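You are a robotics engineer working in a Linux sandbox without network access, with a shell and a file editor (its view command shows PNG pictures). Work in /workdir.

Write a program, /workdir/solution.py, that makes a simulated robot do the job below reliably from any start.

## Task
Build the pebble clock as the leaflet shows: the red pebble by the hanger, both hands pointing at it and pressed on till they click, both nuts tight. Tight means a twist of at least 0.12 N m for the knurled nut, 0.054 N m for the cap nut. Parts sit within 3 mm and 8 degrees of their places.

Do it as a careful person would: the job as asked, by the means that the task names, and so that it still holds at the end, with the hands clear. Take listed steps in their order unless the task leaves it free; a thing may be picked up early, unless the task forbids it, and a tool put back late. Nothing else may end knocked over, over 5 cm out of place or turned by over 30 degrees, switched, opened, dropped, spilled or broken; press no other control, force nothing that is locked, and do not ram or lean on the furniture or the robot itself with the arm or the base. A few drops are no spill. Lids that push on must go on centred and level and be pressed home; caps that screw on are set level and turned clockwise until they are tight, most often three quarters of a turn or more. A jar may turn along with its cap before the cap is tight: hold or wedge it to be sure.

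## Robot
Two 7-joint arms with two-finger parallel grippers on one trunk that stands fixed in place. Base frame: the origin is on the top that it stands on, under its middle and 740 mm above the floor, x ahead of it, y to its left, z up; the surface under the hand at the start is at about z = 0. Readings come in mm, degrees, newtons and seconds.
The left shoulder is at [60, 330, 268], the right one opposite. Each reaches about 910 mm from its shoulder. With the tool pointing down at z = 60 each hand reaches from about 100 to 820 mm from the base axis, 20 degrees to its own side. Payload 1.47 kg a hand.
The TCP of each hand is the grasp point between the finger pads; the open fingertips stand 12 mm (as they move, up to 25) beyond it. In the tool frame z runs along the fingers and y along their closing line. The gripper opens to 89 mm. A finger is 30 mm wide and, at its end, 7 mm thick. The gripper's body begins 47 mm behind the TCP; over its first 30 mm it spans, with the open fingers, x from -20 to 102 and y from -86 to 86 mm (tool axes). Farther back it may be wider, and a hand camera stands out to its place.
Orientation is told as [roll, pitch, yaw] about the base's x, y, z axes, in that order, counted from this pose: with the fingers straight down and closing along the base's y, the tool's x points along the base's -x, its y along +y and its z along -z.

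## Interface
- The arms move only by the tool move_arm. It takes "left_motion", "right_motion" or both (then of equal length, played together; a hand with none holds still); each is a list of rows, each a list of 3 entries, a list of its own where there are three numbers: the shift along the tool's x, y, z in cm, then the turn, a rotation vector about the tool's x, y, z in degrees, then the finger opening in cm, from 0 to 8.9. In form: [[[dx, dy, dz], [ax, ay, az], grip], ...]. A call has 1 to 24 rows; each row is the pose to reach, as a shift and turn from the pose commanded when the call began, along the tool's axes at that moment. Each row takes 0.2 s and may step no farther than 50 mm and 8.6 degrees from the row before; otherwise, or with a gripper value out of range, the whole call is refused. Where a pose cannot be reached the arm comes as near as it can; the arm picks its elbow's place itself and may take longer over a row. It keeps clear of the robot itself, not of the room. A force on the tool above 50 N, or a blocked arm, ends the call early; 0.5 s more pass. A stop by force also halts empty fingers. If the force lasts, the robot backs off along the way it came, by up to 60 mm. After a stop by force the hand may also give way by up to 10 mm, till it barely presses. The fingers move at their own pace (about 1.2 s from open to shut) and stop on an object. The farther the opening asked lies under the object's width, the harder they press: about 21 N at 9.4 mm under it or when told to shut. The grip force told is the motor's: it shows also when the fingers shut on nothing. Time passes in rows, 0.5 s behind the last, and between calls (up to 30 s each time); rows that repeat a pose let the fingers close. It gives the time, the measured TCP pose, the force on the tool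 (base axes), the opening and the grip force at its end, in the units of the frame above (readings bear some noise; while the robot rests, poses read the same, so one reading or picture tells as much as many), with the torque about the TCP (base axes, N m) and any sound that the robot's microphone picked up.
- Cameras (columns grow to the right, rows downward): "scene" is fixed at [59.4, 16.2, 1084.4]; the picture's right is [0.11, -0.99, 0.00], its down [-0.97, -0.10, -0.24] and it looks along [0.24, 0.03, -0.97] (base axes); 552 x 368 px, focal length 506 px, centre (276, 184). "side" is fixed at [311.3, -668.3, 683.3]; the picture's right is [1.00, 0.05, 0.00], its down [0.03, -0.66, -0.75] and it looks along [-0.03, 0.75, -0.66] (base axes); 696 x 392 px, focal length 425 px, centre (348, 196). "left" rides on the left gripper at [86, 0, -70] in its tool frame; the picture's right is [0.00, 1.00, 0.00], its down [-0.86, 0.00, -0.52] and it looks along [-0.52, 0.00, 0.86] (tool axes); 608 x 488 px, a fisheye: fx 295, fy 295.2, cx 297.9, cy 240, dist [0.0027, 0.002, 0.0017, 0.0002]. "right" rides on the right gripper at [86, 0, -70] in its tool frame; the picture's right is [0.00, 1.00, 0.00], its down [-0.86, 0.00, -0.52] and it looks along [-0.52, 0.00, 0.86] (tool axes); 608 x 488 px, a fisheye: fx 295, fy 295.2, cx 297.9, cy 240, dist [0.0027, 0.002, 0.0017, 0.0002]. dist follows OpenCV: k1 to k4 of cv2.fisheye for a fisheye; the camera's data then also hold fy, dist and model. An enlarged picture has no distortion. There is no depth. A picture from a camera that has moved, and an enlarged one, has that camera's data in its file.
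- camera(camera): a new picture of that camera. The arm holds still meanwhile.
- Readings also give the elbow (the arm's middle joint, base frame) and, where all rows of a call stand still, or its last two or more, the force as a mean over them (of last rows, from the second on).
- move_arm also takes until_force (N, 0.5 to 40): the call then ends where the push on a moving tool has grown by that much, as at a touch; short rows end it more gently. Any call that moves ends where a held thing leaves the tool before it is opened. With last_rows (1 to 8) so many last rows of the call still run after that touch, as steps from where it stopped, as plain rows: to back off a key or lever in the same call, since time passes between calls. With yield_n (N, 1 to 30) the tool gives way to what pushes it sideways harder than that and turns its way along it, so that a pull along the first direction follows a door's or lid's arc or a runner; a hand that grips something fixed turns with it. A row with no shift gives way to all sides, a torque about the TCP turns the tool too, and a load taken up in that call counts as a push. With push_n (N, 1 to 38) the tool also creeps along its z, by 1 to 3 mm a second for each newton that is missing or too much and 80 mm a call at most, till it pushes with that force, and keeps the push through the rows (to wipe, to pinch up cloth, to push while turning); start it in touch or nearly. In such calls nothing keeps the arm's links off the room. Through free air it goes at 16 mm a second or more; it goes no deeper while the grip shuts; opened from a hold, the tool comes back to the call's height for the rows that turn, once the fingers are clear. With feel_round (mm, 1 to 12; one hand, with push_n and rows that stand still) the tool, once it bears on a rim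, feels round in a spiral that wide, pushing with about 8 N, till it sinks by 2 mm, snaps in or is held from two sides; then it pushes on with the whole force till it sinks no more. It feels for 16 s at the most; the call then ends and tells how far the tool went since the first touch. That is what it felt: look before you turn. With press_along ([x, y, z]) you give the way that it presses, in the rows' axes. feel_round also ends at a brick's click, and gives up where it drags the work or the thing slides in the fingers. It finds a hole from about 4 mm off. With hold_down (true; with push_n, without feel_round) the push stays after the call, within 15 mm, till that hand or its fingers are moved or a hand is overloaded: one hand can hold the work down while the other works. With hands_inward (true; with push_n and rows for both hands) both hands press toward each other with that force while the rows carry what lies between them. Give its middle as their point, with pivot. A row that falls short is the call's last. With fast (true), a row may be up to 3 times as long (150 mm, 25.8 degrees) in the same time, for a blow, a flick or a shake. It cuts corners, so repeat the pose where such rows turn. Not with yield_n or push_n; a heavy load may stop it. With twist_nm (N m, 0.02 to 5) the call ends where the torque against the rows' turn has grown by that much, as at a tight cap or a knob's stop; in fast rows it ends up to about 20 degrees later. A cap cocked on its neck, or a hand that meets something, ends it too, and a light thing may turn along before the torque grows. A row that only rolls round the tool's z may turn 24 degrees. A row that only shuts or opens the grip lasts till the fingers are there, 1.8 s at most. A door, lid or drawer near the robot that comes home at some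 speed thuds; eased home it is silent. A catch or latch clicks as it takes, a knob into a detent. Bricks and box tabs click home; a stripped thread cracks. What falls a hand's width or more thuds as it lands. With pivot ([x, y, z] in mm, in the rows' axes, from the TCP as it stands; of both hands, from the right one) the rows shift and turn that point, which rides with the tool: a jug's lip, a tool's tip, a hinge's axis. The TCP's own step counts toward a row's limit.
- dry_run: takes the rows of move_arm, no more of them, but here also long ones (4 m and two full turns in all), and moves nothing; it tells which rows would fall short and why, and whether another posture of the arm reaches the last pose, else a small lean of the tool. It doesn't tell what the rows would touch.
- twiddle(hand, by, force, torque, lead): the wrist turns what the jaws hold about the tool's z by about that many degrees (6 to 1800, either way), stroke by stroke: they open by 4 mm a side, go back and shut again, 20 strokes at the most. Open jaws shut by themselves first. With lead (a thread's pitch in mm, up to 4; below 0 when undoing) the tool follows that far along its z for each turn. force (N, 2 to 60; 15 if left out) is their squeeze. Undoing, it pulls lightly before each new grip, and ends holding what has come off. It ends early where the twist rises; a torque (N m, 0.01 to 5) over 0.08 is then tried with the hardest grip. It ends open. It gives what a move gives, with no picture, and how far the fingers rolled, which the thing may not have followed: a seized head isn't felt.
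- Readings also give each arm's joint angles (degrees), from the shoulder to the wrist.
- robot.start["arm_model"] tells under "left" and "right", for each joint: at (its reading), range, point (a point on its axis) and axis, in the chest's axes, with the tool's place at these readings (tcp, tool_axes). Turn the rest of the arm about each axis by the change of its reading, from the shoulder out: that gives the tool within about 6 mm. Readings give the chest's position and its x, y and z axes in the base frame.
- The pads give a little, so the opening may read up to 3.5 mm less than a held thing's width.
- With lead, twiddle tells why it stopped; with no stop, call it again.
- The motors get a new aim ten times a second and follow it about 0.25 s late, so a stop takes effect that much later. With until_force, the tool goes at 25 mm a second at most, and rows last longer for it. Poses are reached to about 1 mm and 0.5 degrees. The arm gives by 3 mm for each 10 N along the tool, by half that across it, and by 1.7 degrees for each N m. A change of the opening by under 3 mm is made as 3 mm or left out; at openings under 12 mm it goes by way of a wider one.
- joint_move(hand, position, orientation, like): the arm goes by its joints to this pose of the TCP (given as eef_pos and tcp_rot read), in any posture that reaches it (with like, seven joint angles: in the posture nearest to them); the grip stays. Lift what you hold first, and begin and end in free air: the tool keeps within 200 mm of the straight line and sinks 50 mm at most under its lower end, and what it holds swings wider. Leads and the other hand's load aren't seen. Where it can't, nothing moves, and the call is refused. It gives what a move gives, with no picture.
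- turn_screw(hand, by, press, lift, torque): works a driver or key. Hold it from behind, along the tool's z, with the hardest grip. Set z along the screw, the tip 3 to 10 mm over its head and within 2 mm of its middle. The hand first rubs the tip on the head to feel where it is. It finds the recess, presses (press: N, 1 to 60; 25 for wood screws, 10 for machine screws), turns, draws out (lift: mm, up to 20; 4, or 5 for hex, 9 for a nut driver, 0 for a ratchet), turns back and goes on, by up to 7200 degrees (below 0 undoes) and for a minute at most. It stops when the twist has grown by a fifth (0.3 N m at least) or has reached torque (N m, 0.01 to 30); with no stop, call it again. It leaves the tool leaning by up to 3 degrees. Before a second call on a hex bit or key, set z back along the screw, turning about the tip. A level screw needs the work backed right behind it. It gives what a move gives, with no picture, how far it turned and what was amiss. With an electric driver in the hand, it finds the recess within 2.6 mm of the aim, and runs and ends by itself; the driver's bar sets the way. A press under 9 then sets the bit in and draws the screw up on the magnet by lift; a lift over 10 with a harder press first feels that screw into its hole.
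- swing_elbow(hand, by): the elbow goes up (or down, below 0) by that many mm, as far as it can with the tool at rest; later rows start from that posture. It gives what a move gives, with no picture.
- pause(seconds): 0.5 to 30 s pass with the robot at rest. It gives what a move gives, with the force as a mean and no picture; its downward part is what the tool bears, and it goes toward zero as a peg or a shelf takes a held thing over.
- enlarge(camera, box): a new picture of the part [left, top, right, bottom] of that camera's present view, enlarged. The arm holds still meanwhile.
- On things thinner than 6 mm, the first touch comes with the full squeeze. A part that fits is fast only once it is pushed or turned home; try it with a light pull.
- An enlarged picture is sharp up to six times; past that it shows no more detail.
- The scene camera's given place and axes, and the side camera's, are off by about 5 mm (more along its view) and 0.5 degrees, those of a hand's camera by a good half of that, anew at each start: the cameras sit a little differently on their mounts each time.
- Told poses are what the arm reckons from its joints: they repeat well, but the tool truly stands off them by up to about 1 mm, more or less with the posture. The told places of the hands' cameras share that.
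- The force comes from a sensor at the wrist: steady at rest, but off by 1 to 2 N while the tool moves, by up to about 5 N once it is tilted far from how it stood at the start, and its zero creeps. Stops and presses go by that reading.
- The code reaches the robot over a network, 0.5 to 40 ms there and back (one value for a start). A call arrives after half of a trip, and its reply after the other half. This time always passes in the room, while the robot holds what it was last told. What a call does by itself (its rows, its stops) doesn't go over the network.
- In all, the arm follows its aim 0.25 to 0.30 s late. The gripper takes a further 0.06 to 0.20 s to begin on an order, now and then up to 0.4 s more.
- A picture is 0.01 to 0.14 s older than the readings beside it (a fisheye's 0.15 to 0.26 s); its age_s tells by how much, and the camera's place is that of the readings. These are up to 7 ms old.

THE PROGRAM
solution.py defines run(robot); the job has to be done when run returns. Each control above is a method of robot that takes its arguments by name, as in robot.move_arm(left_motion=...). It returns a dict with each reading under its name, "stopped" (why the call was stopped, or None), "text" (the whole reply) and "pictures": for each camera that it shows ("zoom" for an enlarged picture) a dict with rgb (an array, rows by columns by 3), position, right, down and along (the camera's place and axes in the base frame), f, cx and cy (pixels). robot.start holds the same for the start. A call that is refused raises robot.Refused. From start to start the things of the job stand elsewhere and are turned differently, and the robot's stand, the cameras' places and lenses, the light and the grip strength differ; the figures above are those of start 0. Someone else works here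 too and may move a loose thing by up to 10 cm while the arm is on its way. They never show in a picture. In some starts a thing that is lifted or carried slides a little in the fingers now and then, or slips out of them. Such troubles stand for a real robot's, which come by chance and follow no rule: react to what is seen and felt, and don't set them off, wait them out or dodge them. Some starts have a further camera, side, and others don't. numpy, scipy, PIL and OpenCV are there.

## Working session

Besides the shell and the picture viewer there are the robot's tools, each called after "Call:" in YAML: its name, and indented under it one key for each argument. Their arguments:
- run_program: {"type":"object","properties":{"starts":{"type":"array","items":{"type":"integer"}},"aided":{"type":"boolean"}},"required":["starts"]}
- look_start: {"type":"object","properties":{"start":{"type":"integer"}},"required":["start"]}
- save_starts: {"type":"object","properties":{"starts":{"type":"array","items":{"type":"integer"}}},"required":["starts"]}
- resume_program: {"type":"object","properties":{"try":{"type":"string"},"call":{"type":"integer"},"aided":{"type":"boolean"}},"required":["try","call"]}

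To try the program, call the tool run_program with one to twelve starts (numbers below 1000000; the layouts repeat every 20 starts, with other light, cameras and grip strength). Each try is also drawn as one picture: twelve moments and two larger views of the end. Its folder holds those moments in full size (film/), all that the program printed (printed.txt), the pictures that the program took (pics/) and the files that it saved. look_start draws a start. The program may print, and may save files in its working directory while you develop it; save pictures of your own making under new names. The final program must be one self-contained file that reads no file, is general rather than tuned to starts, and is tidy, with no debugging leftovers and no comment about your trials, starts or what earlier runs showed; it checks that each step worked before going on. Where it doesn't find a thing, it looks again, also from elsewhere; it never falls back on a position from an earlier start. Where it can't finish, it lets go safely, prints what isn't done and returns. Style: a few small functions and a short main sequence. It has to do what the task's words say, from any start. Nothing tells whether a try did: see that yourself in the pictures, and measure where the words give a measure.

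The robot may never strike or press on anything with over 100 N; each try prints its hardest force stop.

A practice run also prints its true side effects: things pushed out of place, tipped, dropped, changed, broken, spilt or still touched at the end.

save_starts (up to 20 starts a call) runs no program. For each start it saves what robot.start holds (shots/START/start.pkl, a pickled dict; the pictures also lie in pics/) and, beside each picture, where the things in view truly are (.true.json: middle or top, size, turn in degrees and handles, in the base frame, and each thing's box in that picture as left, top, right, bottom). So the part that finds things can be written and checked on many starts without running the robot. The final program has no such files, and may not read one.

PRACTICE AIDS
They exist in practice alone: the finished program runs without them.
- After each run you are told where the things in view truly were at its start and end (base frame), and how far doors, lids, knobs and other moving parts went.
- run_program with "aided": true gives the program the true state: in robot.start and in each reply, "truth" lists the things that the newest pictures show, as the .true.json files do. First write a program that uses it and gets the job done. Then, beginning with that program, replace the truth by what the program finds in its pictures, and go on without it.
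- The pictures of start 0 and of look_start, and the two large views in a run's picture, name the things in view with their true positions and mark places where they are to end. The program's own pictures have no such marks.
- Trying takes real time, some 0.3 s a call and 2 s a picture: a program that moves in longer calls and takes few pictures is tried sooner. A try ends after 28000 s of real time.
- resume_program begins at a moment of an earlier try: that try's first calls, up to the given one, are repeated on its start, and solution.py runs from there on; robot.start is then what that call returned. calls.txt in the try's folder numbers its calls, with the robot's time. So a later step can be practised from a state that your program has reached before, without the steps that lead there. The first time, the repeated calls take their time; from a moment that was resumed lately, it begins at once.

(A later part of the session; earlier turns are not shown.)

```bash
cd /workdir && cat src/g_job.py
```

```text
# ---------------------------------------------------------------- looking round

STATIONS = ((170, 125), (430, 125), (430, 375), (250, 400))    # mirrored for the right arm

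# The tool's turn and lean, and the dial's middle in the tool frame.
CALIBRATION = ((125, 0, 60, -70, 190), (105, 25, -60, 70, 110), (65, -20, 50, 80, 120), (30, 0, -65, -80, 100),
               (0, 20, 60, 0, 200), (-30, -20, -60, 60, 180), (-65, 25, 40, -80, 110), (-105, 0, 65, 80, 110),
               (-125, -15, -60, -60, 170))


class Scout:
    """Moves the hand cameras about and keeps the table's model up to date."""

    def __init__(self, robot):
        readings = dict(robot.start)
        self.arms = [Arm(robot, readings, name) for name in ('left', 'right')]
        self.table, self.calibrated = Table(), False
        self.doubt, self.random = 0, np.random.default_rng(0)

    def noise(self):
        """A random cost, so that what has failed is tried in another way."""
        return self.doubt * self.random.random()

    def partner(self, arm):
        return self.arms[arm is self.arms[0]]

    def offering(self, arm):
        """The solids of the other hand, if that holds a pebble out to this one."""
        other = self.partner(arm)
        return other.solids() if other.holds() and other.plan.grasp.piece == PEG else []

    def space(self, arm):
        return Space(self.table.heights(more=self.offering(arm)))

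    def park(self, arm):
        if not arm.parked:
            arm.travel(np.array([250, 620 * arm.side, 300.]), tool(-135 + 45 * arm.side), self.space(arm))
            arm.parked = True

    def go(self, arm, p, R, load=()):
        if not self.offering(arm):
            self.park(self.partner(arm))
        arm.travel(p, R, self.space(arm), load)

    def overlook(self, arm, spot):
        """A wide view straight down on a spot."""
        space, hand = self.space(arm), gripper_points(OPEN, OPEN)
        poses = [(spot + 420 * UP - R @ CAMERA, R) for R in (tool(yaw, 15) for yaw in YAWS)]
        options = [(abs(dist(p[:2], arm.shoulder[:2]) - 420) / 15 + space.crowding(p, R, hand), (p, R)) for p, R in poses]
        pose = cheapest(options, lambda p, R: [(arm.strain(p, R, haste=.04), (p, R))])[1]
        if pose is None:
            return []
        arm.opening = OPEN
        self.go(arm, *pose)
        return [arm.look(spot, 205)]

    def survey(self, shift):
        """Finds the dial, the obstacles and all parts that are not known yet or have moved."""
        table = self.table
        views = [view for arm in self.arms for x, y in STATIONS
                 for view in self.overlook(arm, np.array([x, y * arm.side, 0]) + shift)]
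        dial = find_dial(views)
        if not self.calibrated:
            for arm in self.arms:
                whiten(arm, dial, views)
        table.dial = turn_to_hanger(refine_dial(dial, views) or dial, views)
        table.map(views)
        if not self.calibrated:
            for arm in self.arms[::-1]:
                self.calibrate(arm)
            table.map([view.correct(view.arm.mount, view.arm.bias) for view in views])
            self.calibrated = True
        table.forget_missing(views)
        self.gather(table.strays(views))

    def calibrate(self, arm):
        """Finds how the camera sits on its mount from unlike views of the dial's twelve holes."""
        dial, space, views = self.table.dial, self.space(arm), []
        middle = dial.at(UP * FACE)
        for turn, lean, *offset in CALIBRATION:
            for share in (1, .8, .6, .3, 0):
                R = tool(arm.neutral(middle) + turn * share, lean * share)
                p = middle - R @ np.multiply(offset, [share, share, 1])
                if space.crowding(p - 20 * UP, R, gripper_points(OPEN, OPEN)) + arm.strain(p, R) < 8:
                    self.go(arm, p, R)
                    views.append(arm.look(middle, 95))
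                    break
        spots = [dark_spots(view) for view in views]

        def errors(x):
            holes = Dial(*x[6:]).holes()
            found = [view.correct(x[:6], 0).on(uv, holes[0, 2]) for view, uv in zip(views, spots)]
            return np.array([holes - seen[dist(holes[:, None], seen).argmin(1)] for seen in found])[..., :2]

        fit = least_squares(lambda x: np.r_[errors(x).ravel(), x[:3] * .02], np.r_[np.zeros(6), dial.p[:2], dial.yaw, 0],
                            loss='soft_l1', f_scale=.5)
        if np.median(abs(errors(fit.x))) > .4:
            raise Trouble(f'the {arm.name} camera could not be calibrated')
        arm.mount, arm.bias = fit.x[:6], arm.bias - UP * fit.x[9]
        self.table.dial = Dial(*fit.x[6:9])

    def gather(self, strays):
        """Takes a close look at each of the strays, nearest first."""
        table, todo = self.table, []
        for colour, p in strays:
            if all(other != colour or dist(p[:2], q[:2]) > 19 for other, q in todo):
                todo.append((colour, p))
        here = self.arms[0].pose()[0]
        while todo:
            colour, p = todo.pop(int(np.argmin([dist(here, q) for _, q in todo])))
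            alike = [part for part in table.parts() if COLOURS[part.kind] == colour]
            if table.lacking(colour) and all(dist((p - part.p) * [1, 1, .5], 0) > 12 for part in alike):
                self.locate(colour, p)
                here = p

    def locate(self, colour, near):
        """Recognises the part near a point from three or more sides and adds it to the loose ones."""
        arm = min(self.arms, key=lambda arm: dist(near, arm.shoulder) + 60 * arm.parked)
        table, space, views, sides = self.table, self.space(arm), [], []
        arm.opening = OPEN
        while len(views) < 5 and (pose := viewpoint(arm, space, near, views, self.noise)):
            self.go(arm, *pose)
            views.append(table.screen(arm.look(near, 50), near, colour))
            sides.append(outline(views[-1], colour, near, 14))
            good = sum(len(side) > 10 for side in sides)
            if len(views) - good > 1 + good:
                break
            if good >= 3:
                fits = [recognise(kind, views, sides, near) for kind in SHAPES if COLOURS[kind] == colour]
                part, score, _ = max(fits, key=lambda fit: fit[1] * fit[2])
                if score > (.5 if part.kind.endswith('nut') else .62) and part.kind in table.lacking(colour):
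                    table.loose.append(part)
                    return part
        return None

    def find_again(self, expected):
        """Locates a part that has just been let go."""
        part = self.locate(COLOURS[expected.kind], expected.p)
        if part is None:
            raise Trouble(f'the {expected.kind} is not where it was let go')
        if part.kind == 'knurled nut' and part.R[:, 2] @ expected.R[:, 2] < 0:
            part.R = part.R @ DOWN
        return part

    def inspect(self, arm, part, axes, give):
        """The part as one view from here shows it, or None if it is not about where it should be."""
        view = arm.look(part.points().mean(0), 45 if 'hand' in part.kind else 26)
        view.hidden |= view.cover(self.offering(arm)[:5])
        seen, score = follow(part, self.table.screen(view, part.p, COLOURS[part.kind]), stiffness(axes, give))
        return seen if score > .5 else None

    def sight_dial(self, arm):
        """Brings the dial's pose up to date with one wide view from where the hand is."""
        views = [arm.look(self.table.dial.at(UP * FACE), 160)]
        dial = refine_dial(self.table.dial, views, 16)
        dial = dial and refine_dial(dial, views, 3)
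        if dial is None:
            raise Trouble('the dial has moved')
        self.table.dial = dial


def whiten(arm, dial, views):
    """Takes the dial's face as that camera's white."""
    face = dial.at(np.vstack([circle(radius, FACE) for radius in (30, 45, 85)]))
    pixels = np.vstack([lookup(view.rgb, view.px(face))[view.shows(face)] for view in views if view.arm is arm])
    if len(pixels) < 8:
        raise Trouble(f'the {arm.name} camera did not see the dial')
    arm.white = np.median(pixels, 0)


def dark_spots(view):
    grey = view.rgb.mean(2)
    spots = grey < .72 * cv2.morphologyEx(grey, cv2.MORPH_CLOSE, disc(41))
    _, _, stats, middles = cv2.connectedComponentsWithStats(spots.astype(np.uint8))
    middles = middles[(stats[:, 4] > 50) & (stats[:, 4] < 900)]
    if len(middles) < 6:
        raise Trouble("the dial's holes are not in view")
    return middles


# ---------------------------------------------------------------- building

class Builder(Scout):
    def advance(self):
        """Brings one part of the current step onto its seat, or nearer to it."""
        table = self.table
        seats = table.open_seats()
        parts = [part for part in table.loose if any(part.kind == seat[0] for seat in seats)]
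        if not parts:
            raise Trouble(f'the {seats[0][0]} was not found')
        for part, seat in itertools.product(parts, seats):
            if table.sits_on(part, seat) and abs(table.misaim(part)) < 3.5:
                return self.drive_home(part, seat)
        part = max(parts, key=lambda part: (round(part.tilt() / 20), -MARKS.count(part.kind)))
        seats = [seat for seat in seats if seat[0] == part.kind]
        plan = plan_part(self.arms, table, part, seats, self.noise)
        if plan is None:
            return self.nudge(part)
        self.grasp(plan)
        if plan.seat and table.sits_on(part, plan.seat):
            return self.fasten(plan)
        self.lift(plan)
        if plan.grasp.piece == PEG:
            plan = self.hand_over(plan, seats)
        if plan.seat is None:
            return self.find_again(self.lay_down(plan, plan.place, plan.R))
        self.insert(plan)
        return self.fasten(plan)

    def grasp(self, plan):
        arm, part, R = plan.arm, plan.part, plan.grasp.R
        arm.plan, arm.opening, arm.clicks = plan, plan.grasp.opening, 0
        self.go(arm, arm.above(plan.pick, R), R)
        self.table.take(part)
        seen = self.inspect(arm, part, np.eye(3), (4, 4, .3, 1, 1, 6))
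        if seen is None or dist(seen.p, part.p) > 3.5:
            if not self.offering(arm):
                raise Trouble(f'the {part.kind} is no longer where it was')
            seen = part
        p = plan.pick + (seen.p - part.p) * [1, 1, 0]
        arm.align(arm.above(p, R), R)
        if arm.move((p, R), rest=1, until_force=4) and arm.pose()[0][2] > p[2] + 1:
            raise Trouble(f'the fingers met something beside the {part.kind}')
        plan.held = seen.within(*arm.pose())
        plan.held.p[1] -= np.mean([f(plan.held.pieces()[plan.grasp.piece][:, 1]) for f in (min, max)])
        arm.grip(max(plan.grasp.width - 10, 0))
        if not arm.holds() or abs(arm.gap() - plan.grasp.width) > 3.5:
            raise Trouble(f'the {part.kind} is not in the fingers')

    def lift(self, plan):
        (p, R), arm = plan.arm.pose(), plan.arm
        p = p + way_out(self.table.dial, plan.part) + UP
        if arm.move((p, R), (arm.above(p, R, plan.held.pieces()), R), until_force=6):
            raise Trouble(f'the {plan.part.kind} is caught')

    def hand_over(self, offer, seats):
        """Holds a pebble out by its peg and takes it from above with the other hand."""
        giver, taker = offer.arm, self.partner(offer.arm)
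        self.go(giver, offer.place, offer.R, offer.held.pieces())
        p, R = giver.pose()
        plan = plan_part([taker], self.table, offer.held.moved(p, R), seats, self.noise, giver.solids())
        if plan is None:
            raise Trouble(f'the {taker.name} hand cannot take the {offer.part.kind} over')
        self.grasp(plan)
        giver.grip(offer.grasp.opening)
        giver.reach((p - 60 * R[:, 2], R))
        return plan

    def carry(self, plan, p, R):
        load = plan.held.pieces()
        self.go(plan.arm, plan.arm.above(p, R, load), R, load)
        if not plan.arm.holds():
            raise Trouble(f'the {plan.part.kind} slipped out of the fingers')

    def lay_down(self, plan, p, R):
        """Lets the part go with the tool in this pose, and tells how it should lie."""
        self.carry(plan, p, R)
        plan.arm.move((p, R), until_force=3)
        self.release(plan.arm, plan.grasp.opening)
        return plan.held.moved(p, R)

    def release(self, arm, opening):
        arm.grip(opening)
        p, R = arm.pose()
        arm.move((arm.above(p, R), R), rest=2)

    def seating(self, plan):
        """Looks at the dial and the held part, and gives the tool's pose with that part on its seat."""
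        arm, kind = plan.arm, plan.part.kind
        self.sight_dial(arm)
        p, R = arm.pose()
        part = plan.held.moved(p, R)
        part = self.inspect(arm, part, R, (1.5, .3, .15, .5, 3, 5)) or part
        plan.held = part.within(p, R)
        turn = np.eye(3) if kind.endswith('nut') else upright(part.R) @ part.R.T
        turn = spin(self.table.misaim(part.moved(0, turn))) @ turn
        return self.table.dial.seat(*plan.seat) + turn @ (p - part.p), turn @ R

    def gauge(self, arm, kind, p, R):
        """Touches the shaft's tip with the part's rim; this settles the depth that a picture leaves open."""
        aside = p + UP * FITS[kind].entry + .68 * SHAPES[kind][0][:, 0].max() * R[:, 1]
        arm.align(aside + 4 * UP, R)
        if not arm.touch(aside - 4 * UP, R, 2):
            raise Trouble(f'the {kind} does not meet the shaft')
        sight, higher = R @ (CAMERA - [0, 0, 45]), arm.pose()[0][2] - aside[2]
        arm.move((aside + (higher + 3) * UP, R))
        return sight / sight[2] * higher

    def insert(self, plan):
        """Lowers the part into its hole or onto the shaft, feeling round where it bears on a rim."""
        arm, kind, fit = plan.arm, plan.part.kind, FITS[plan.part.kind]
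        self.carry(plan, plan.place, plan.R)
        p, R = self.seating(plan)
        plan.place = p = p if 'pebble' in kind else p + self.gauge(arm, kind, p, R)
        arm.align(p + UP * (fit.entry + 3), R)
        for search in ({}, {'feel_round': 2.5}, {'feel_round': 4}, {'feel_round': 5}, None):
            now, R = arm.pose()
            arm.touch(np.r_[now[:2], min(now[2], p[2] + plan.short)], R)
            if arm.pose()[0][2] < p[2] + fit.home:
                return
            if search is not None:
                arm.push(8 if search else 4, **search)
        raise Trouble(f'the {kind} does not go on')

    def fasten(self, plan):
        """Screws or presses the held part home and lets go of it."""
        arm, kind = plan.arm, plan.part.kind
        if 'hand' in kind and not arm.clicks:
            self.aim(arm, plan.held.moved(*arm.pose()))
        R = upright(plan.held.moved(*arm.pose()).R)
        if kind.endswith('nut'):
            arm.push(4)
            return self.tighten(arm, plan.seat, plan.place[2])
        self.press(arm, (10,) if 'pebble' in kind else (12, 16, 20))
        self.release(arm, plan.grasp.opening)
        return self.check(arm, plan.seat, R, firm='pebble' in kind)

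    def aim(self, arm, part):
        """Turns a hand that is still loose on the shaft till it points to the hanger."""
        for _ in range(4):
            part = self.inspect(arm, part, np.eye(3), (.7, .7, 1, 3, 3, 10)) or part
            (p, R), error = arm.pose(), self.table.misaim(part)
            if abs(error) < 2:
                return
            turns = [spin(a) for a in np.linspace(0, error, int(abs(error) / 7) + 2)[1:]]
            if arm.move(*[(part.p + turn @ (p - part.p), turn @ R) for turn in turns], rest=2, twist_nm=.25):
                break
            part = Part(part.kind, part.p, turns[-1] @ part.R)
        raise Trouble(f'the {part.kind} does not turn to the hanger')

    def press(self, arm, forces):
        """Presses down with each of the forces in turn, till something clicks."""
        for force in forces:
            if not arm.clicks:
                arm.push(force)
        arm.push(1)

    def tighten(self, arm, seat, seated):
        """Turns a nut till it is tight and lets go; seated is the TCP's height with the nut home."""
        kind, (p, R) = seat[0], arm.pose()
        fit, opening = FITS[kind], 2 * SHAPES[kind][0][:, 0].max() + 10
        for _ in range(10):
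            reply = arm.call('twiddle', hand=arm.name, by=540, force=18, torque=fit.torque, lead=fit.pitch)
            arm.opening = opening
            if 'rose to the torque' in (reply['stopped'] or ''):
                self.release(arm, opening)
                return self.check(arm, seat, np.eye(3), firm=True)
            arm.align(np.r_[p[:2], seated + fit.pitch], tool(heading(arm.pose()[1][:, 1]) - 90))
        self.release(arm, opening)
        if kind == 'knurled nut':       # its thread takes from one side only
            return self.find_again(Part(kind, self.table.dial.seat(*seat), DOWN))
        raise Trouble(f'the {kind} does not get tight')

    def check(self, arm, seat, R, firm):
        """Looks at a part that should be on its seat, turned like this, and notes if it is home."""
        table, kind = self.table, seat[0]
        self.sight_dial(arm)
        expected = Part(kind, table.dial.seat(*seat), R)
        part = self.inspect(arm, expected, np.eye(3), (.7, .7, 3, 2, 2, 15))
        clicked = 'hand' in kind and arm.clicks
        if not (clicked or part and table.is_home(part, seat)):
            part = self.find_again(expected)
        table.take(part)
        if clicked or firm and table.is_home(part, seat):
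            table.fit(part or expected, seat)
        else:
            table.loose.append(part)

    def hover(self, p, opening):
        """Brings the handier arm, pointing down, over a place for its TCP."""
        space, hand = Space(self.table.heights()), gripper_points(opening, opening)
        options = [(space.crowding(p, tool(yaw), hand) + 4 * arm.parked + self.noise(), (arm, tool(yaw)))
                   for arm in self.arms for yaw in YAWS]
        choice = cheapest(options, lambda arm, R: [(arm.strain(p, R), (arm, R))])[1]
        if choice is None:
            raise Trouble('a part is out of reach')
        arm, R = choice
        arm.opening, arm.clicks = opening, 0
        self.go(arm, arm.above(p, R), R)
        return arm, R

    def drive_home(self, part, seat):
        """Presses or screws home a part that sits on its seat already."""
        kind, fit, nut = part.kind, FITS[part.kind], part.kind.endswith('nut')
        _, radius, top = SHAPES[kind][0].max(0)
        opening, tcp = (2 * round(radius + 5), TIP - fit.reach) if nut else (8, TIP + top)
        self.table.take(part)
        arm, R = self.hover(part.p + UP * tcp, opening)
        self.sight_dial(arm)
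        home = self.table.dial.seat(*seat) + UP * tcp
        arm.align(np.r_[home[:2], part.p[2] + tcp + 4], R)
        if nut:
            arm.touch(np.r_[home[:2], max(part.p[2] + tcp, home[2] + fit.pitch)], R)
            return self.tighten(arm, seat, home[2])
        arm.touch(home - 2 * UP, R)
        self.press(arm, (12,) if 'pebble' in kind else (14, 19, 24, 30))
        self.release(arm, opening)
        return self.check(arm, seat, part.R, firm=True)

    def nudge(self, part):
        """Rolls a part that the fingers cannot get round towards more room, under a fingertip."""
        self.table.take(part)
        room = cv2.distanceTransform(np.uint8(self.table.heights() < part.p[2]), cv2.DIST_L2, 5)
        shift = max(circle(15, 0), key=lambda shift: lookup(room, cells(part.p + shift)) + self.noise())
        top = np.r_[part.p[:2], part.pieces()[0][:, 2].max() + TIP]
        arm, R = self.hover(top + 6 * UP, 0)
        arm.touch(top - 3 * UP, R, 1.5)
        arm.move((arm.pose()[0] + 1.5 * shift, R), step=3, push_n=2)
        self.release(arm, 0)
        self.find_again(part.moved(shift, np.eye(3)))

    def let_go(self):
        """Lays down whatever is still held and lifts both hands clear."""
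        for arm in sorted(self.arms, key=lambda arm: -arm.pose()[0][2]):
            (p, R), plan = arm.pose(), arm.plan
            if arm.holds() and not self.offering(arm) and not arm.move((arm.above(p, R, plan.held.pieces()), R), until_force=4):
                self.lay_down(plan, *plan_rest(self.table, plan, self.noise))
            elif p[2] < FLOOR + TIP or self.offering(arm):
                self.release(arm, arm.gap() + 8 * arm.holds())

    def finish(self):
        for step in (self.let_go, *(functools.partial(self.park, arm) for arm in self.arms)):
            try:
                step()
            except (Trouble, self.arms[0].robot.Refused) as trouble:
                print('While clearing the hands:', trouble)
        undone = self.table.faults()
        print('Not done: ' + ', '.join(undone) if undone else 'The clock is built.')


def run(robot):
    builder, moves = Builder(robot), 0
    for attempt in range(20):
        try:
            builder.let_go()
            builder.survey(spin(100 * attempt)[:, 0] * 45 * (attempt > 0))
            while builder.table.open_seats() and moves < 60:
                builder.advance()
                moves, builder.doubt = moves + 1, builder.doubt / 2
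            break
        except (Trouble, robot.Refused) as trouble:
            print('Looking again:', trouble)
            builder.doubt += 5
    builder.finish()
```

```bash
cd /workdir && cat src/c_see.py src/d_table.py
```

```text
# ---------------------------------------------------------------- pictures

CORNER, SIZE = np.array([-80., -700.]), (840, 1400)    # maps have 1 mm cells: x down, y across


def disc(diameter):
    return cv2.getStructuringElement(cv2.MORPH_ELLIPSE, (int(diameter) | 1,) * 2)


def morph(mask, how, diameter):
    return cv2.morphologyEx(mask.astype(np.uint8), how, disc(diameter)) > 0


def contours(mask):
    found = cv2.findContours(mask.astype(np.uint8), cv2.RETR_EXTERNAL, cv2.CHAIN_APPROX_NONE)[0]
    return sorted(found, key=cv2.contourArea, reverse=True)


def fill(shape, outlines):
    mask = np.zeros(shape, np.uint8)
    for points in outlines:
        hull = cv2.convexHull(np.round(np.clip(points, -3e4, 3e4) * 8).astype(np.int32))
        cv2.fillConvexPoly(mask, hull, 1, shift=3)
    return mask > 0


def cells(points):
    return (np.asarray(points)[..., :2] - CORNER)[..., ::-1]


def lookup(image, uv):
    u, v = np.moveaxis(np.rint(uv).astype(np.int32), -1, 0)
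    return image[np.clip(v, 0, image.shape[0] - 1), np.clip(u, 0, image.shape[1] - 1)]


def sample(image, uv):
    return cv2.remap(image, uv.astype(np.float32), None, cv2.INTER_LINEAR, borderMode=cv2.BORDER_REPLICATE)


class View:
    """An enlarged picture of a hand camera, with that camera's calibration applied."""

    def __init__(self, picture, arm):
        self.arm = arm
        self.rgb = cv2.GaussianBlur(picture['rgb'].astype(np.float32), (0, 0), 1.)
        self.shape, self.f = self.rgb.shape[:2], picture['f']
        self.centre = np.array([picture['cx'], picture['cy']])
        u, _, v = np.linalg.svd(np.array([picture[k] for k in ('right', 'down', 'along')]).T)
        self.told = np.array(picture['position']), u @ v
        self.hidden = self.correct(arm.mount, arm.bias).cover(arm.solids()[:4])

    def correct(self, mount, bias):
        p, A = self.told
        self.p, self.A = p + A @ mount[:3] + bias, A @ rot(mount[3:])
        return self

    def px(self, points):
        d = (np.asarray(points, float) - self.p) @ self.A
        return d[..., :2] / np.maximum(d[..., 2:], 1) * self.f + self.centre

    def ray(self, uv):
        d = (np.asarray(uv, float) - self.centre) / self.f
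        return unit(np.concatenate([d, np.ones_like(d[..., :1])], -1) @ self.A.T)

    def on(self, uv, z):
        d = self.ray(uv)
        return self.p + d * ((z - self.p[2]) / d[..., 2:])

    def scale(self, point):
        return self.f / dist(self.p, point)

    def shows(self, points):
        uv = self.px(points)
        return ((uv >= 0) & (uv < self.shape[::-1])).all(-1)

    def cover(self, solids):
        """The pixels covered by these convex solids."""
        return fill(self.shape, [self.px(s) for s in solids])

    def flat(self, image, z):
        """The image as a map of the level plane at height z."""
        corners = np.float32([[0, 0], [0, 400], [400, 400], [400, 0]])
        H = cv2.getPerspectiveTransform(corners, np.float32(cells(self.on(corners, z))))
        return cv2.warpPerspective(image.astype(np.float32), H, SIZE[::-1])

    def colour(self, name, strict=False):
        """The pixels of one material, told by their colour against the dial's white."""
        r, g, b = np.moveaxis(np.log(self.rgb / self.arm.white + .03), -1, 0)
        warm, green, light = r - b, g - (r + b) / 2, (r + g + b) / 3
        plain = (green > -.09) & (green < .13)
        blue, wood = warm < -.35, plain & (warm > .1) & (warm < .4)
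        if name == 'dark':
            blend = morph(blue, cv2.MORPH_DILATE, 7) & morph(wood, cv2.MORPH_DILATE, 7)
            grey = ~blue & ~blend & (((warm < -.065) & (light < -.2)) | ((warm < .1) & (light < -.7)))
            sunk = cv2.morphologyEx(light, cv2.MORPH_BLACKHAT, np.ones((int(30 * self.f / self.p[2]),) * 2))
            shaded = (sunk > .7) & (light < -1.2) & (warm > -.25)
            return plain & (grey | ((warm < .1) & (light < -1.65)) if strict else grey | shaded)
        return {'blue': blue, 'wood': wood,
                'red': (green < -.09) & (warm > .15), 'brass': (green > .13) & (warm > 0)}[name]


# ---------------------------------------------------------------- fitting a part to its outlines

TURNS = np.vstack([[spin(a) for a in range(0, 360, 1)], Rotation.random(1500, random_state=0).as_matrix()])
SHIFTS = np.random.default_rng(0).normal(0, 1, (len(TURNS), 3)) * [3, 3, 5]


def outline(view, colour, near, reach):
    """The edges of the patch of this colour near a point."""
    scale, spot = view.scale(near), tuple(map(float, view.px(near)))
    mask = morph(morph(view.colour(colour) & ~view.hidden, cv2.MORPH_OPEN, .6 * scale), cv2.MORPH_CLOSE, 1.6 * scale)
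    blobs = [(cv2.pointPolygonTest(c, spot, True) / scale, cv2.contourArea(c) / scale ** 2, c) for c in contours(mask)[:8]]
    blobs = sorted((b for b in blobs if b[0] > -reach and b[1] > 12), key=lambda b: -min(b[0], 0) - b[1] ** .5)
    rays = edges(view, [c for _, _, c in blobs], scale, .7)
    return rays[dist(rays @ np.r_[near, 1], 0) < 42]


def edges(view, borders, scale, search):
    """The edges found within some mm of the first border. Each is a ray, given as the plane that
    grazes the part there and the plane across that (normal and offset)."""
    if not borders:
        return np.zeros((0, 2, 4))
    c, every = borders[0][:, 0].astype(float), max(2, int(.9 * scale))
    c, along = c[::every], unit(gaussian_filter1d(c, 1.1 * scale, 0, order=1, mode='wrap'))[::every]
    out, steps = np.c_[-along[:, 1], along[:, 0]], np.arange(-search - .2, search + .25, .1) * scale
    profile = sample(np.sqrt(view.rgb), c[:, None] + out[:, None] * steps[:, None])
    contrast = dist(profile[:, 4:], profile[:, :-4])
    c = c + out * steps[2:-2][contrast.argmax(1), None]
    beyond = c + out * scale
    good = (contrast.max(1) > .45) & ~lookup(view.hidden, beyond) & ((beyond > 0) & (beyond < view.shape[::-1])).all(1)
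    grazing = unit(np.cross(view.ray(c), view.ray(c + along)))
    normals = np.stack([grazing, np.cross(grazing, view.ray(c))], 1)[good]
    return np.concatenate([normals, -normals @ view.p[:, None]], -1)


def misfit(pieces, rays, p, R):
    """For each pose and ray: the gap to the nearest piece, how far aside that touches, and its lever."""
    normals, across = (np.float32(rays[:, k, :3] @ R) for k in (0, 1))
    tops = np.stack([piece[(normals @ np.float32(piece.T)).argmax(-1)] for piece in pieces])
    gaps, aside = ((tops * n).sum(-1) + p @ rays[:, k, :3].T + rays[:, k, 3] for k, n in enumerate((normals, across)))
    aside = np.maximum(abs(aside) - 7, 0)
    nearest = (gaps ** 2 + aside ** 2).argmin(0), *np.indices(gaps.shape[1:])
    return gaps[nearest], aside[nearest], tops[nearest] @ R.transpose(0, 2, 1)


def settle(pieces, sides, p, R, widths, firm=0):
    """Robust Gauss-Newton steps for many poses at once, and how well they then fit (0 to 1).

    sides holds the rays of each view, which may all be shifted a little. firm (6 x 6) holds the
    poses near their start."""
    rays, shifts = np.vstack(sides), block_diag(*(side[:, 0, :3] for side in sides))
    n, hold = rays[:, 0, :3], block_diag(np.zeros((6, 6)) + firm, np.eye(3 * len(sides)) * 4)
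    damping, total = np.diag([.1] * 3 + [.002] * (len(hold) - 3)), np.zeros((len(p), len(hold), 1))
    fixed = [np.broadcast_to(a, (len(p), *a.shape)) for a in (n, shifts)]
    for width in widths:
        gaps, aside, levers = misfit(pieces, rays, p, R)
        gaps = gaps + total[:, 6:, 0] @ shifts.T
        agree = 1 / (1 + (gaps ** 2 + aside ** 2) / width ** 2)
        J = np.concatenate([fixed[0], np.cross(levers, n) * np.pi / 180, fixed[1]], -1)
        JW = (J * agree[..., None] ** 2).transpose(0, 2, 1)
        step = -np.linalg.solve(JW @ J + hold + damping, JW @ gaps[..., None] + hold @ total)
        total += step
        p, R = p + step[:, :3, 0], Rotation.from_rotvec(step[:, 3:6, 0], degrees=True).as_matrix() @ R
    return p, R, agree.mean(1)


def polish(part, views, firm=0):
    """The part fitted to the edges along its own silhouettes, and how well it fits."""
    p, R = part.p, part.R
    for search in (1.6, .9):
        solids = [piece @ R.T + p for piece in part.visible()]
        sides = [edges(v, contours(v.cover(solids) & ~v.hidden), v.scale(p), search) for v in views]
        if sum(map(len, sides)) < 10:
            return part, 0
        (p,), (R,), (score,) = settle(part.visible(), sides, p[None], R[None], (.8, .5, .3, .3, .3), firm)
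    part = Part(part.kind, p, R)
    return part, score * (np.median([filled(view, part) for view in views]) > .72)


def stiffness(axes, give):
    """A hold on a pose that may be off by so much along and about the axes."""
    frame = np.kron(np.eye(2), axes)
    return frame @ np.diag(.5 / np.square(give)) @ frame.T


def recognise(kind, views, sides, near):
    """Such a part posed to explain the views, and how well it fits their edges and their patches."""
    pieces, rays = Part(kind, UP, DOWN).visible(), np.vstack(sides)
    middle = least_squares(lambda x: rays.reshape(-1, 4) @ np.r_[x, 1], near, loss='cauchy', f_scale=15).x
    p, R = middle + SHIFTS - TURNS @ np.mean([piece.mean(0) for piece in pieces], 0), TURNS
    for every, widths, keep in ((len(rays) // 70 + 1, (5, 3, 2, 1.2, .8), 120), (2, (1.5, 1, .6, .4, .3), 10), (1, (.3,) * 6, 1)):
        p, R, scores = settle(pieces, [side[::every] for side in sides], p, R, widths)
        best = np.argsort(-scores * (1 + .05 * (R[:, 2, 2] > .98)))[:keep]
        p, R = p[best], R[best]
    flip = kind == 'knurled nut' and R[0, 2, 2] < 0       # it looks the same from both sides
    part, score = polish(Part(kind, p[0], R[0] @ DOWN if flip else R[0]), views)
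    if part.tilt() < (4.5 if 'hand' in kind else 14):
        part, score = polish(Part(kind, part.p, upright(part.R)), views, stiffness(np.eye(3), (9, 9, 9, .01, .01, 9)))
    return part, score, scores.max()


def follow(part, view, firm):
    """The part near its expected pose as one view shows it, and how well it fits."""
    rays = outline(view, COLOURS[part.kind], part.p, 8)
    if len(rays) < 10:
        return part, 0
    p, R, _ = settle(part.visible(), [rays], part.p[None], part.R[None], (5, 3, 2, 1.2, .8, .5, .4), firm)
    return polish(Part(part.kind, p[0], R[0]), [view], firm)


def filled(view, part):
    """The share of the part's visible silhouette that has the part's colour."""
    inside = view.cover([piece @ part.R.T + part.p for piece in part.visible()]) & ~view.hidden
    mask = morph(view.colour(COLOURS[part.kind]), cv2.MORPH_CLOSE, 3 * view.scale(part.p))
    return (mask & inside).sum() / max(inside.sum(), 1)


def shown(part, views, default):
    return max((filled(view, part) for view in views if view.shows(part.p)), default=default)


# ---------------------------------------------------------------- the table

class Dial:
    """The dial's pose; its x axis points to the hanger."""

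    def __init__(self, x, y, yaw, z=0.):
        self.p, self.yaw, self.R = np.array([x, y, z]), yaw, spin(yaw)

    def at(self, points):
        return np.asarray(points, float) @ self.R.T + self.p

    def holes(self):
        return self.at(HOLES + UP * FACE)

    def seat(self, kind, x, y):
        return self.at([x, y, FITS[kind].seat])

    def solids(self):
        """The four sides of the frame, then the hanger."""
        side = grid((INNER, OUTER), (-OUTER, OUTER), (FACE, FRAME))
        hanger = grid((OUTER, 150), (-14, 14), (30, FRAME))
        return [self.at(side @ spin(a).T) for a in (0, 90, 180, 270)] + [self.at(hanger)]

    def body(self):
        return self.at(grid((-OUTER, OUTER), (-OUTER, OUTER), (21, FRAME)))


def find_dial(views):
    """The dial's rough pose up to quarter turns: a light square within a dark frame."""
    seen = sum(v.flat(~v.hidden, 38) for v in views)
    light = sum(v.flat(np.log(v.rgb[..., 1] + 5) * ~v.hidden, 38) for v in views) / np.maximum(seen, 1e-3)
    light = cv2.resize(np.where(seen > .5, light, np.median(light[seen > .5])), None, fx=.5, fy=.5)
    best = (0,)
    for yaw in range(0, 90, 3):
        square = [fill((181, 181), [(grid((-h, h), (-h, h), [0]) @ spin(yaw).T)[:, 1::-1] / 2 + 90])
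                  for h in (84, 96, 103, 116)]
        inner, frame = square[1] & ~square[0], square[3] & ~square[2]
        match = cv2.filter2D(light, -1, inner / inner.sum() - frame / frame.sum())
        best = max(best, (match.max(), *(np.array(np.unravel_index(match.argmax(), match.shape)) * 2 + CORNER), yaw))
    if best[0] < .7:
        raise Trouble('the dial is not in view')
    return Dial(*best[1:])


def refine_dial(dial, views, reach=9):
    """The dial's exact pose from the inner edges of its frame, or None if they are not there."""
    steps, rows = np.arange(-reach, reach, .25), []
    for view, side in itertools.product(views, (0, 90, 180, 270)):
        R = dial.R @ spin(side)
        z = FRAME if (view.p - dial.p) @ R[:, 0] > INNER else FACE
        along = np.arange(-84, 85, 4.)
        scan = grid(along, INNER + steps, [z])[:, [1, 0, 2]].reshape(len(along), -1, 3) @ R.T + dial.p
        profile = sample(view.rgb[..., 1] / view.arm.white[1], view.px(scan))
        fall = -gaussian_filter1d(profile, 4, order=1)
        good = (fall.max(1) > .012) & view.shows(scan).all(1) & ~lookup(view.hidden, view.px(scan)).any(1)
        rows += [(*R[:2, 0], -np.radians(s), 1, steps[k]) for s, k in zip(along[good], fall.argmax(1)[good])]
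    rows = np.array(rows).reshape(-1, 5)
    if len(rows) < 25:
        return None
    fit = least_squares(lambda x: np.r_[rows[:, :4] @ x - rows[:, 4], x[3]], np.zeros(4), loss='cauchy', f_scale=.4)
    agree = rows[abs(fit.fun[:-1]) < .9, :2]
    if np.linalg.eigvalsh(agree.T @ agree)[0] < 8 or len(agree) < .55 * len(rows):
        return None
    return Dial(*(dial.p[:2] + fit.x[:2]), dial.yaw + fit.x[2])


def turn_to_hanger(dial, views):
    brass = np.max([v.flat(v.colour('brass'), 38) for v in views], 0)
    choices = [Dial(*dial.p[:2], dial.yaw + a) for a in (0, 90, 180, 270)]
    shares = [lookup(brass, cells(d.at(circle(9, 0) + [136, 0, 0]))).mean() for d in choices]
    if max(shares) < .4:
        raise Trouble('the hanger is not in view')
    return choices[np.argmax(shares)]


def find_mats(views):
    """The two blue mats with their racks, and the nuts' posts, as lists of solids."""
    seen = sum(v.flat(~v.hidden, 8) for v in views)
    blue = sum(v.flat(v.colour('blue') & ~v.hidden, 8) for v in views) / np.maximum(seen, .5) > .55
    blocks, posts = [], []
    for c in contours(morph(blue, cv2.MORPH_OPEN, 9)):
        (u, v), (a, b), turn = cv2.minAreaRect(c)
        if cv2.contourArea(c) < 18000:
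            break
        p, R = np.r_[CORNER + (v, u), 0], spin((45 - turn) % 90 - 45)
        if max(a, b) < 205:
            shapes = [grid((-h, h), (-h, h), (0, z)) for h, z in ((90, 8), (80, 20))]
        else:
            shapes = [grid((-115, 115), (-95, 95), (0, 8)), grid((10, 110), (-55, 55), (0, 20))]
            posts += [(cylinder(r, 8, z) + [-30, y, 0]) @ R.T + p
                      for y, r, z in ((22, 7, 14), (22, 3, 19), (-30, 6, 14), (-30, 3, 19))]
        blocks += [s @ R.T + p for s in shapes]
    return blocks, posts


def largest(mask):
    labels = cv2.connectedComponents(np.uint8(mask))[1]
    return labels == np.bincount(labels[mask]).argmax()


def find_walls(views, known):
    """Safe heights for unseen places and large unknown things; the largest is the leaflet, leaning back."""
    bare = np.max([v.flat(morph(v.colour('wood'), cv2.MORPH_OPEN, 7), 0) for v in views], 0) > .5
    bare = morph(bare, cv2.MORPH_OPEN, 7) | fill(SIZE, [cells(s) for s in known])
    walls = morph(morph(~largest(bare), cv2.MORPH_CLOSE, 9), cv2.MORPH_OPEN, 45)
    leaflet = largest(walls)
    heights = np.where(leaflet, 25 + 3.5 * leaflet.cumsum(0), 45 + cv2.distanceTransform(np.uint8(walls), cv2.DIST_L2, 3))
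    heights = np.float32(np.minimum(heights, WALL) * walls)
    heights[np.flatnonzero((~walls).sum(1) > 150)[-1] - 10:] = 900      # the room's wall behind the table
    return heights


def raise_to(heights, solids):
    for solid in sorted(solids, key=lambda s: s[:, 2].max()):
        inside = fill(SIZE, [cells(solid)])
        heights[inside] = np.maximum(heights[inside], solid[:, 2].max())
    return heights


STAND = [grid((-80, 77), (-29, 29), (0, 108)), cylinder(57, 0, 70) - [8, 0, 0], cylinder(35, 0, 900) - [10, 0, 0],
         *(cylinder(r, 0, z) + [60, y, 0] for y in (-330, 330) for r, z in ((66, 20), (58, WALL)))]


class Table:
    """What is known of the things on the table."""

    def __init__(self):
        self.dial, self.blocks, self.posts = None, [], []
        self.wall_heights = np.full(SIZE, WALL, np.float32)
        self.loose, self.fitted = [], {}        # fitted: by seat, in the dial's frame

    def parts(self, but=None):
        fitted = [part.moved(self.dial.p, self.dial.R) for part in self.fitted.values()]
        return [part for part in self.loose if part is not but] + fitted

    def open_seats(self):
        """The free seats of the first step that is not done."""
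        return next(filter(None, ([seat for seat in step if seat not in self.fitted] for step in STEPS)), [])

    def lacking(self, colour):
        """The kinds of this colour of which not all parts are known."""
        wanted, known = [seat[0] for step in STEPS for seat in step], [part.kind for part in self.parts()]
        return [kind for kind in SHAPES if COLOURS[kind] == colour and known.count(kind) < wanted.count(kind)]

    def sits_on(self, part, seat):
        """Whether the part is in its hole or on the shaft, though perhaps not yet home."""
        home = self.dial.seat(*seat)
        return (part.kind == seat[0] and dist(part.p[:2], home[:2]) < 2.5 and part.tilt() < 12
                and -2.5 < part.p[2] - home[2] < FITS[part.kind].home + 1.5)

    def is_home(self, part, seat):
        return self.sits_on(part, seat) and part.p[2] < self.dial.seat(*seat)[2] + 2 and abs(self.misaim(part)) < 8

    def misaim(self, part):
        """By how much a hand has to turn to point to the hanger."""
        return wrap(self.dial.yaw - heading(part.R[:, 0])) if 'hand' in part.kind else 0

    def faults(self):
        """What is missing or wrong."""
        missing = [seat[0] for step in STEPS for seat in step if seat not in self.fitted]
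        return missing + [f'the aim of the {part.kind}' for part in self.fitted.values()
                          if 'hand' in part.kind and abs(heading(part.R[:, 0])) > 8]

    def take(self, part):
        self.loose = [other for other in self.loose if other is not part]

    def fit(self, part, seat):
        self.fitted[seat] = part.within(self.dial.p, self.dial.R)

    def forget_missing(self, views):
        """Drops the parts that these views do not show in their places."""
        self.loose = [part for part in self.loose if shown(part, views, 1) > .7]
        self.fitted = {seat: part for seat, part in self.fitted.items()
                       if 'pebble' not in part.kind or shown(part.moved(self.dial.p, self.dial.R), views, 1) > .7}

    def clutter(self, parts):
        """The solids of these parts and of the other things that can hide one or be mistaken for it."""
        if self.dial is None:
            return []
        shaft = [self.dial.at(cylinder(r, FACE, z)) for r, z in ((4.5, FRAME), (3, SHAFT))]
        return self.dial.solids() + shaft + STAND[:2] + [s for part in parts for s in part.pieces()]

    def ground(self):
        face = [self.dial.at(grid((-INNER, INNER), (-INNER, INNER), [FACE]))] if self.dial else []
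        return raise_to(np.zeros(SIZE, np.float32), self.blocks + face)

    def heights(self, but=None, more=()):
        heights = np.maximum(self.ground(), self.wall_heights)
        return raise_to(heights, self.clutter(self.parts(but)) + self.posts + STAND + list(more))

    def screen(self, view, near, colour):
        """Hides the pixels in which a part of this colour near this point cannot be told from other things."""
        parts = [part for part in self.parts() if COLOURS[part.kind] == colour or part.points()[:, 2].max() > near[2]]
        solids = [s for s in self.clutter(parts) if dist(s[:, :2], near[:2]).min() < 260]
        solids += [s for s in self.posts if dist(s.mean(0)[:2], near[:2]) > 7]
        if near[2] < FACE - 8:
            solids.append(self.dial.body())
        view.hidden = morph(view.cover(solids) | view.hidden, cv2.MORPH_DILATE, 2.4 * view.scale(near))
        return view

    def map(self, views):
        self.blocks, self.posts = find_mats(views)
        near_stand = grid((-80, 110), (-420, 420), [0])
        self.wall_heights = find_walls(views, self.blocks + [self.dial.body(), near_stand])

    def strays(self, views):
        """Colour and rough place of the part-sized blobs that nothing known explains, best seen first."""
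        ground, walls = self.ground(), morph(self.wall_heights > 0, cv2.MORPH_ERODE, 11)
        seated = [Part(seat[0], self.dial.seat(*seat), self.dial.R) for seat in self.open_seats()]
        found = [(-np.inf, COLOURS[part.kind], part.p) for part in seated if shown(part, views, 0) > .55]
        holes = [circle(4, 0) + hole for hole in self.dial.holes()]
        for view in views:
            scale = view.f / view.p[2]
            known = morph(view.cover(self.clutter(self.parts()) + holes + STAND) | view.hidden, cv2.MORPH_DILATE, 6 * scale)
            bare = view.colour('wood') | view.colour('blue') | view.cover([self.dial.body()])
            for colour in ('brass', 'red', 'dark'):
                mask = morph(view.colour(colour, strict=True) & ~known, cv2.MORPH_OPEN, 2.5 * scale)
                for c in contours(morph(mask, cv2.MORPH_CLOSE, 3 * scale)):
                    middle, z = c[:, 0].mean(0), FACE + 8
                    for _ in range(2):
                        z = lookup(ground, cells(view.on(middle, z))) + 9
                    p, rim = view.on(middle, z), contours(morph(fill(view.shape, [c]), cv2.MORPH_DILATE, 10 * scale))[0]
                    area = cv2.contourArea(np.float32(view.on(c[:, 0], z)[:, :2]))
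                    free = lookup(bare, rim).mean()
                    if 85 < area < 1700 and free > .7 and 20 < p[0] < 620 and not lookup(walls, cells(p)):
                        found.append((angle(view.p - p, UP) - min(area, 250) / 8 - 60 * free, colour, p))
        return [(colour, p) for _, colour, p in sorted(found, key=lambda f: f[0])]
```

```bash
cd /workdir && for s in 0 2 3 6 7 10 13; do echo "== $s"; grep -c . runs/039_start$s/log.txt; grep "Looking" runs/039_start$s/log.txt | cut -c1-100 | sed 's/Looking again: //' | uniq -c | head -20; done; ls runs/039_start2 | grep -v "jpg\|\.pk\|state"; head -c 1500 runs/039_start2/calls.txt
```

```text
== 0
721
      1 the dial has moved
      1 it found no way there; nothing moved
      1 the black pebble is not in the fingers
      1 it found no way there; nothing moved
      1 the right arm did not get where it should
      1 the dial has moved
      1 it found no way there; nothing moved
      1 the left arm has no free way
      1 it found no way there; nothing moved
      1 the left arm has no free way
      1 the left arm did not get where it should
      1 the left arm has no free way
      1 the left arm did not get where it should
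      2 the left arm has no free way
      1 it found no way there; nothing moved
      2 the left arm has no free way
      2 it found no way there; nothing moved
== 2
248
      8 it found no way there; nothing moved
      1 the right arm did not get where it should
      2 it found no way there; nothing moved
      9 the right arm did not get where it should
== 3
355
      1 the right camera could not be calibrated
      1 the grey pebble was not found
      1 it found no way there; nothing moved
      1 the left arm has no free way
      1 the left arm did not get where it should
== 6
383
      1 the red pebble is not where it was let go
      1 it found no way there; nothing moved
      2 the left arm has no free way
== 7
243
      1 the right camera could not be calibrated
      1 the left camera could not be calibrated
      2 the left arm did not get where it should
      1 it found no way there; nothing moved
      1 the black pebble is not in the fingers
      5 it found no way there; nothing moved
      9 the right arm did not get where it should
== 10
346
      2 the grey pebble is no longer where it was
      1 the grey pebble was not found
     16 it found no way there; nothing moved
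      1 the left arm did not get where it should
== 13
397
      1 the left camera could not be calibrated
     18 it found no way there; nothing moved
      1 the left arm did not get where it should
calls.txt
film
film.png
log.txt
pics
printed.txt
solution.py
1 3.1 s joint_move
2 4.4 s move_arm
3 8.3 s joint_move
4 8.3 s enlarge
5 10.3 s joint_move
6 10.3 s enlarge
7 12.8 s joint_move
8 12.8 s enlarge
9 15.3 s joint_move
10 15.3 s enlarge
11 18.4 s joint_move
12 20.6 s move_arm
13 21.9 s move_arm
14 24.6 s joint_move
15 24.6 s enlarge
16 26.2 s joint_move
17 26.2 s enlarge
18 27.8 s joint_move
19 27.9 s enlarge
20 29.8 s joint_move
21 29.8 s enlarge
22 34.7 s joint_move
23 34.7 s enlarge
24 36.2 s joint_move
25 36.2 s enlarge
26 39.0 s joint_move
27 39.0 s enlarge
28 40.6 s joint_move
29 40.6 s enlarge
30 42.9 s joint_move
31 42.9 s enlarge
32 45.6 s joint_move
33 45.6 s enlarge
34 48.1 s joint_move
35 48.1 s enlarge
36 50.2 s joint_move
37 50.2 s enlarge
38 52.0 s joint_move
39 52.1 s enlarge
40 56.8 s joint_move
41 58.2 s move_arm
42 61.2 s joint_move
43 63.0 s move_arm
44 63.0 s enlarge
45 64.7 s joint_move
46 64.7 s enlarge
47 67.0 s joint_move
48 67.0 s enlarge
49 69.3 s joint_move
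50 69.3 s enlarge
51 72.4 s joint_move
52 72.4 s enlarge
53 75.1 s joint_move
54 75.1 s enlarge
55 77.2 s joint_move
56 77.2 s enlarge
57 79.9 s joint_move
58 79.9 s enlarge
59 81.5 s move_arm
60 83.3 s joint_move
61 84.7 s move_arm
62 84.7 s enlarge
63 89.1 s joint_move
64 89.1 s enlarge
65 91.4 s joint_move
66 91.4 s enlarge
67 96.1 s joint_move
68 96.1 s enlarge
69 99.5 s joint_move
70 99.5 s enlarge
71 103.6 s joint_move
72 103.6 s enlarge
73 107.0 s joint_move
74 107.0 s enlarge
75 110.2 s joint_move
76 110.3 s enlarge
77 113.5 s joint_move
78
```

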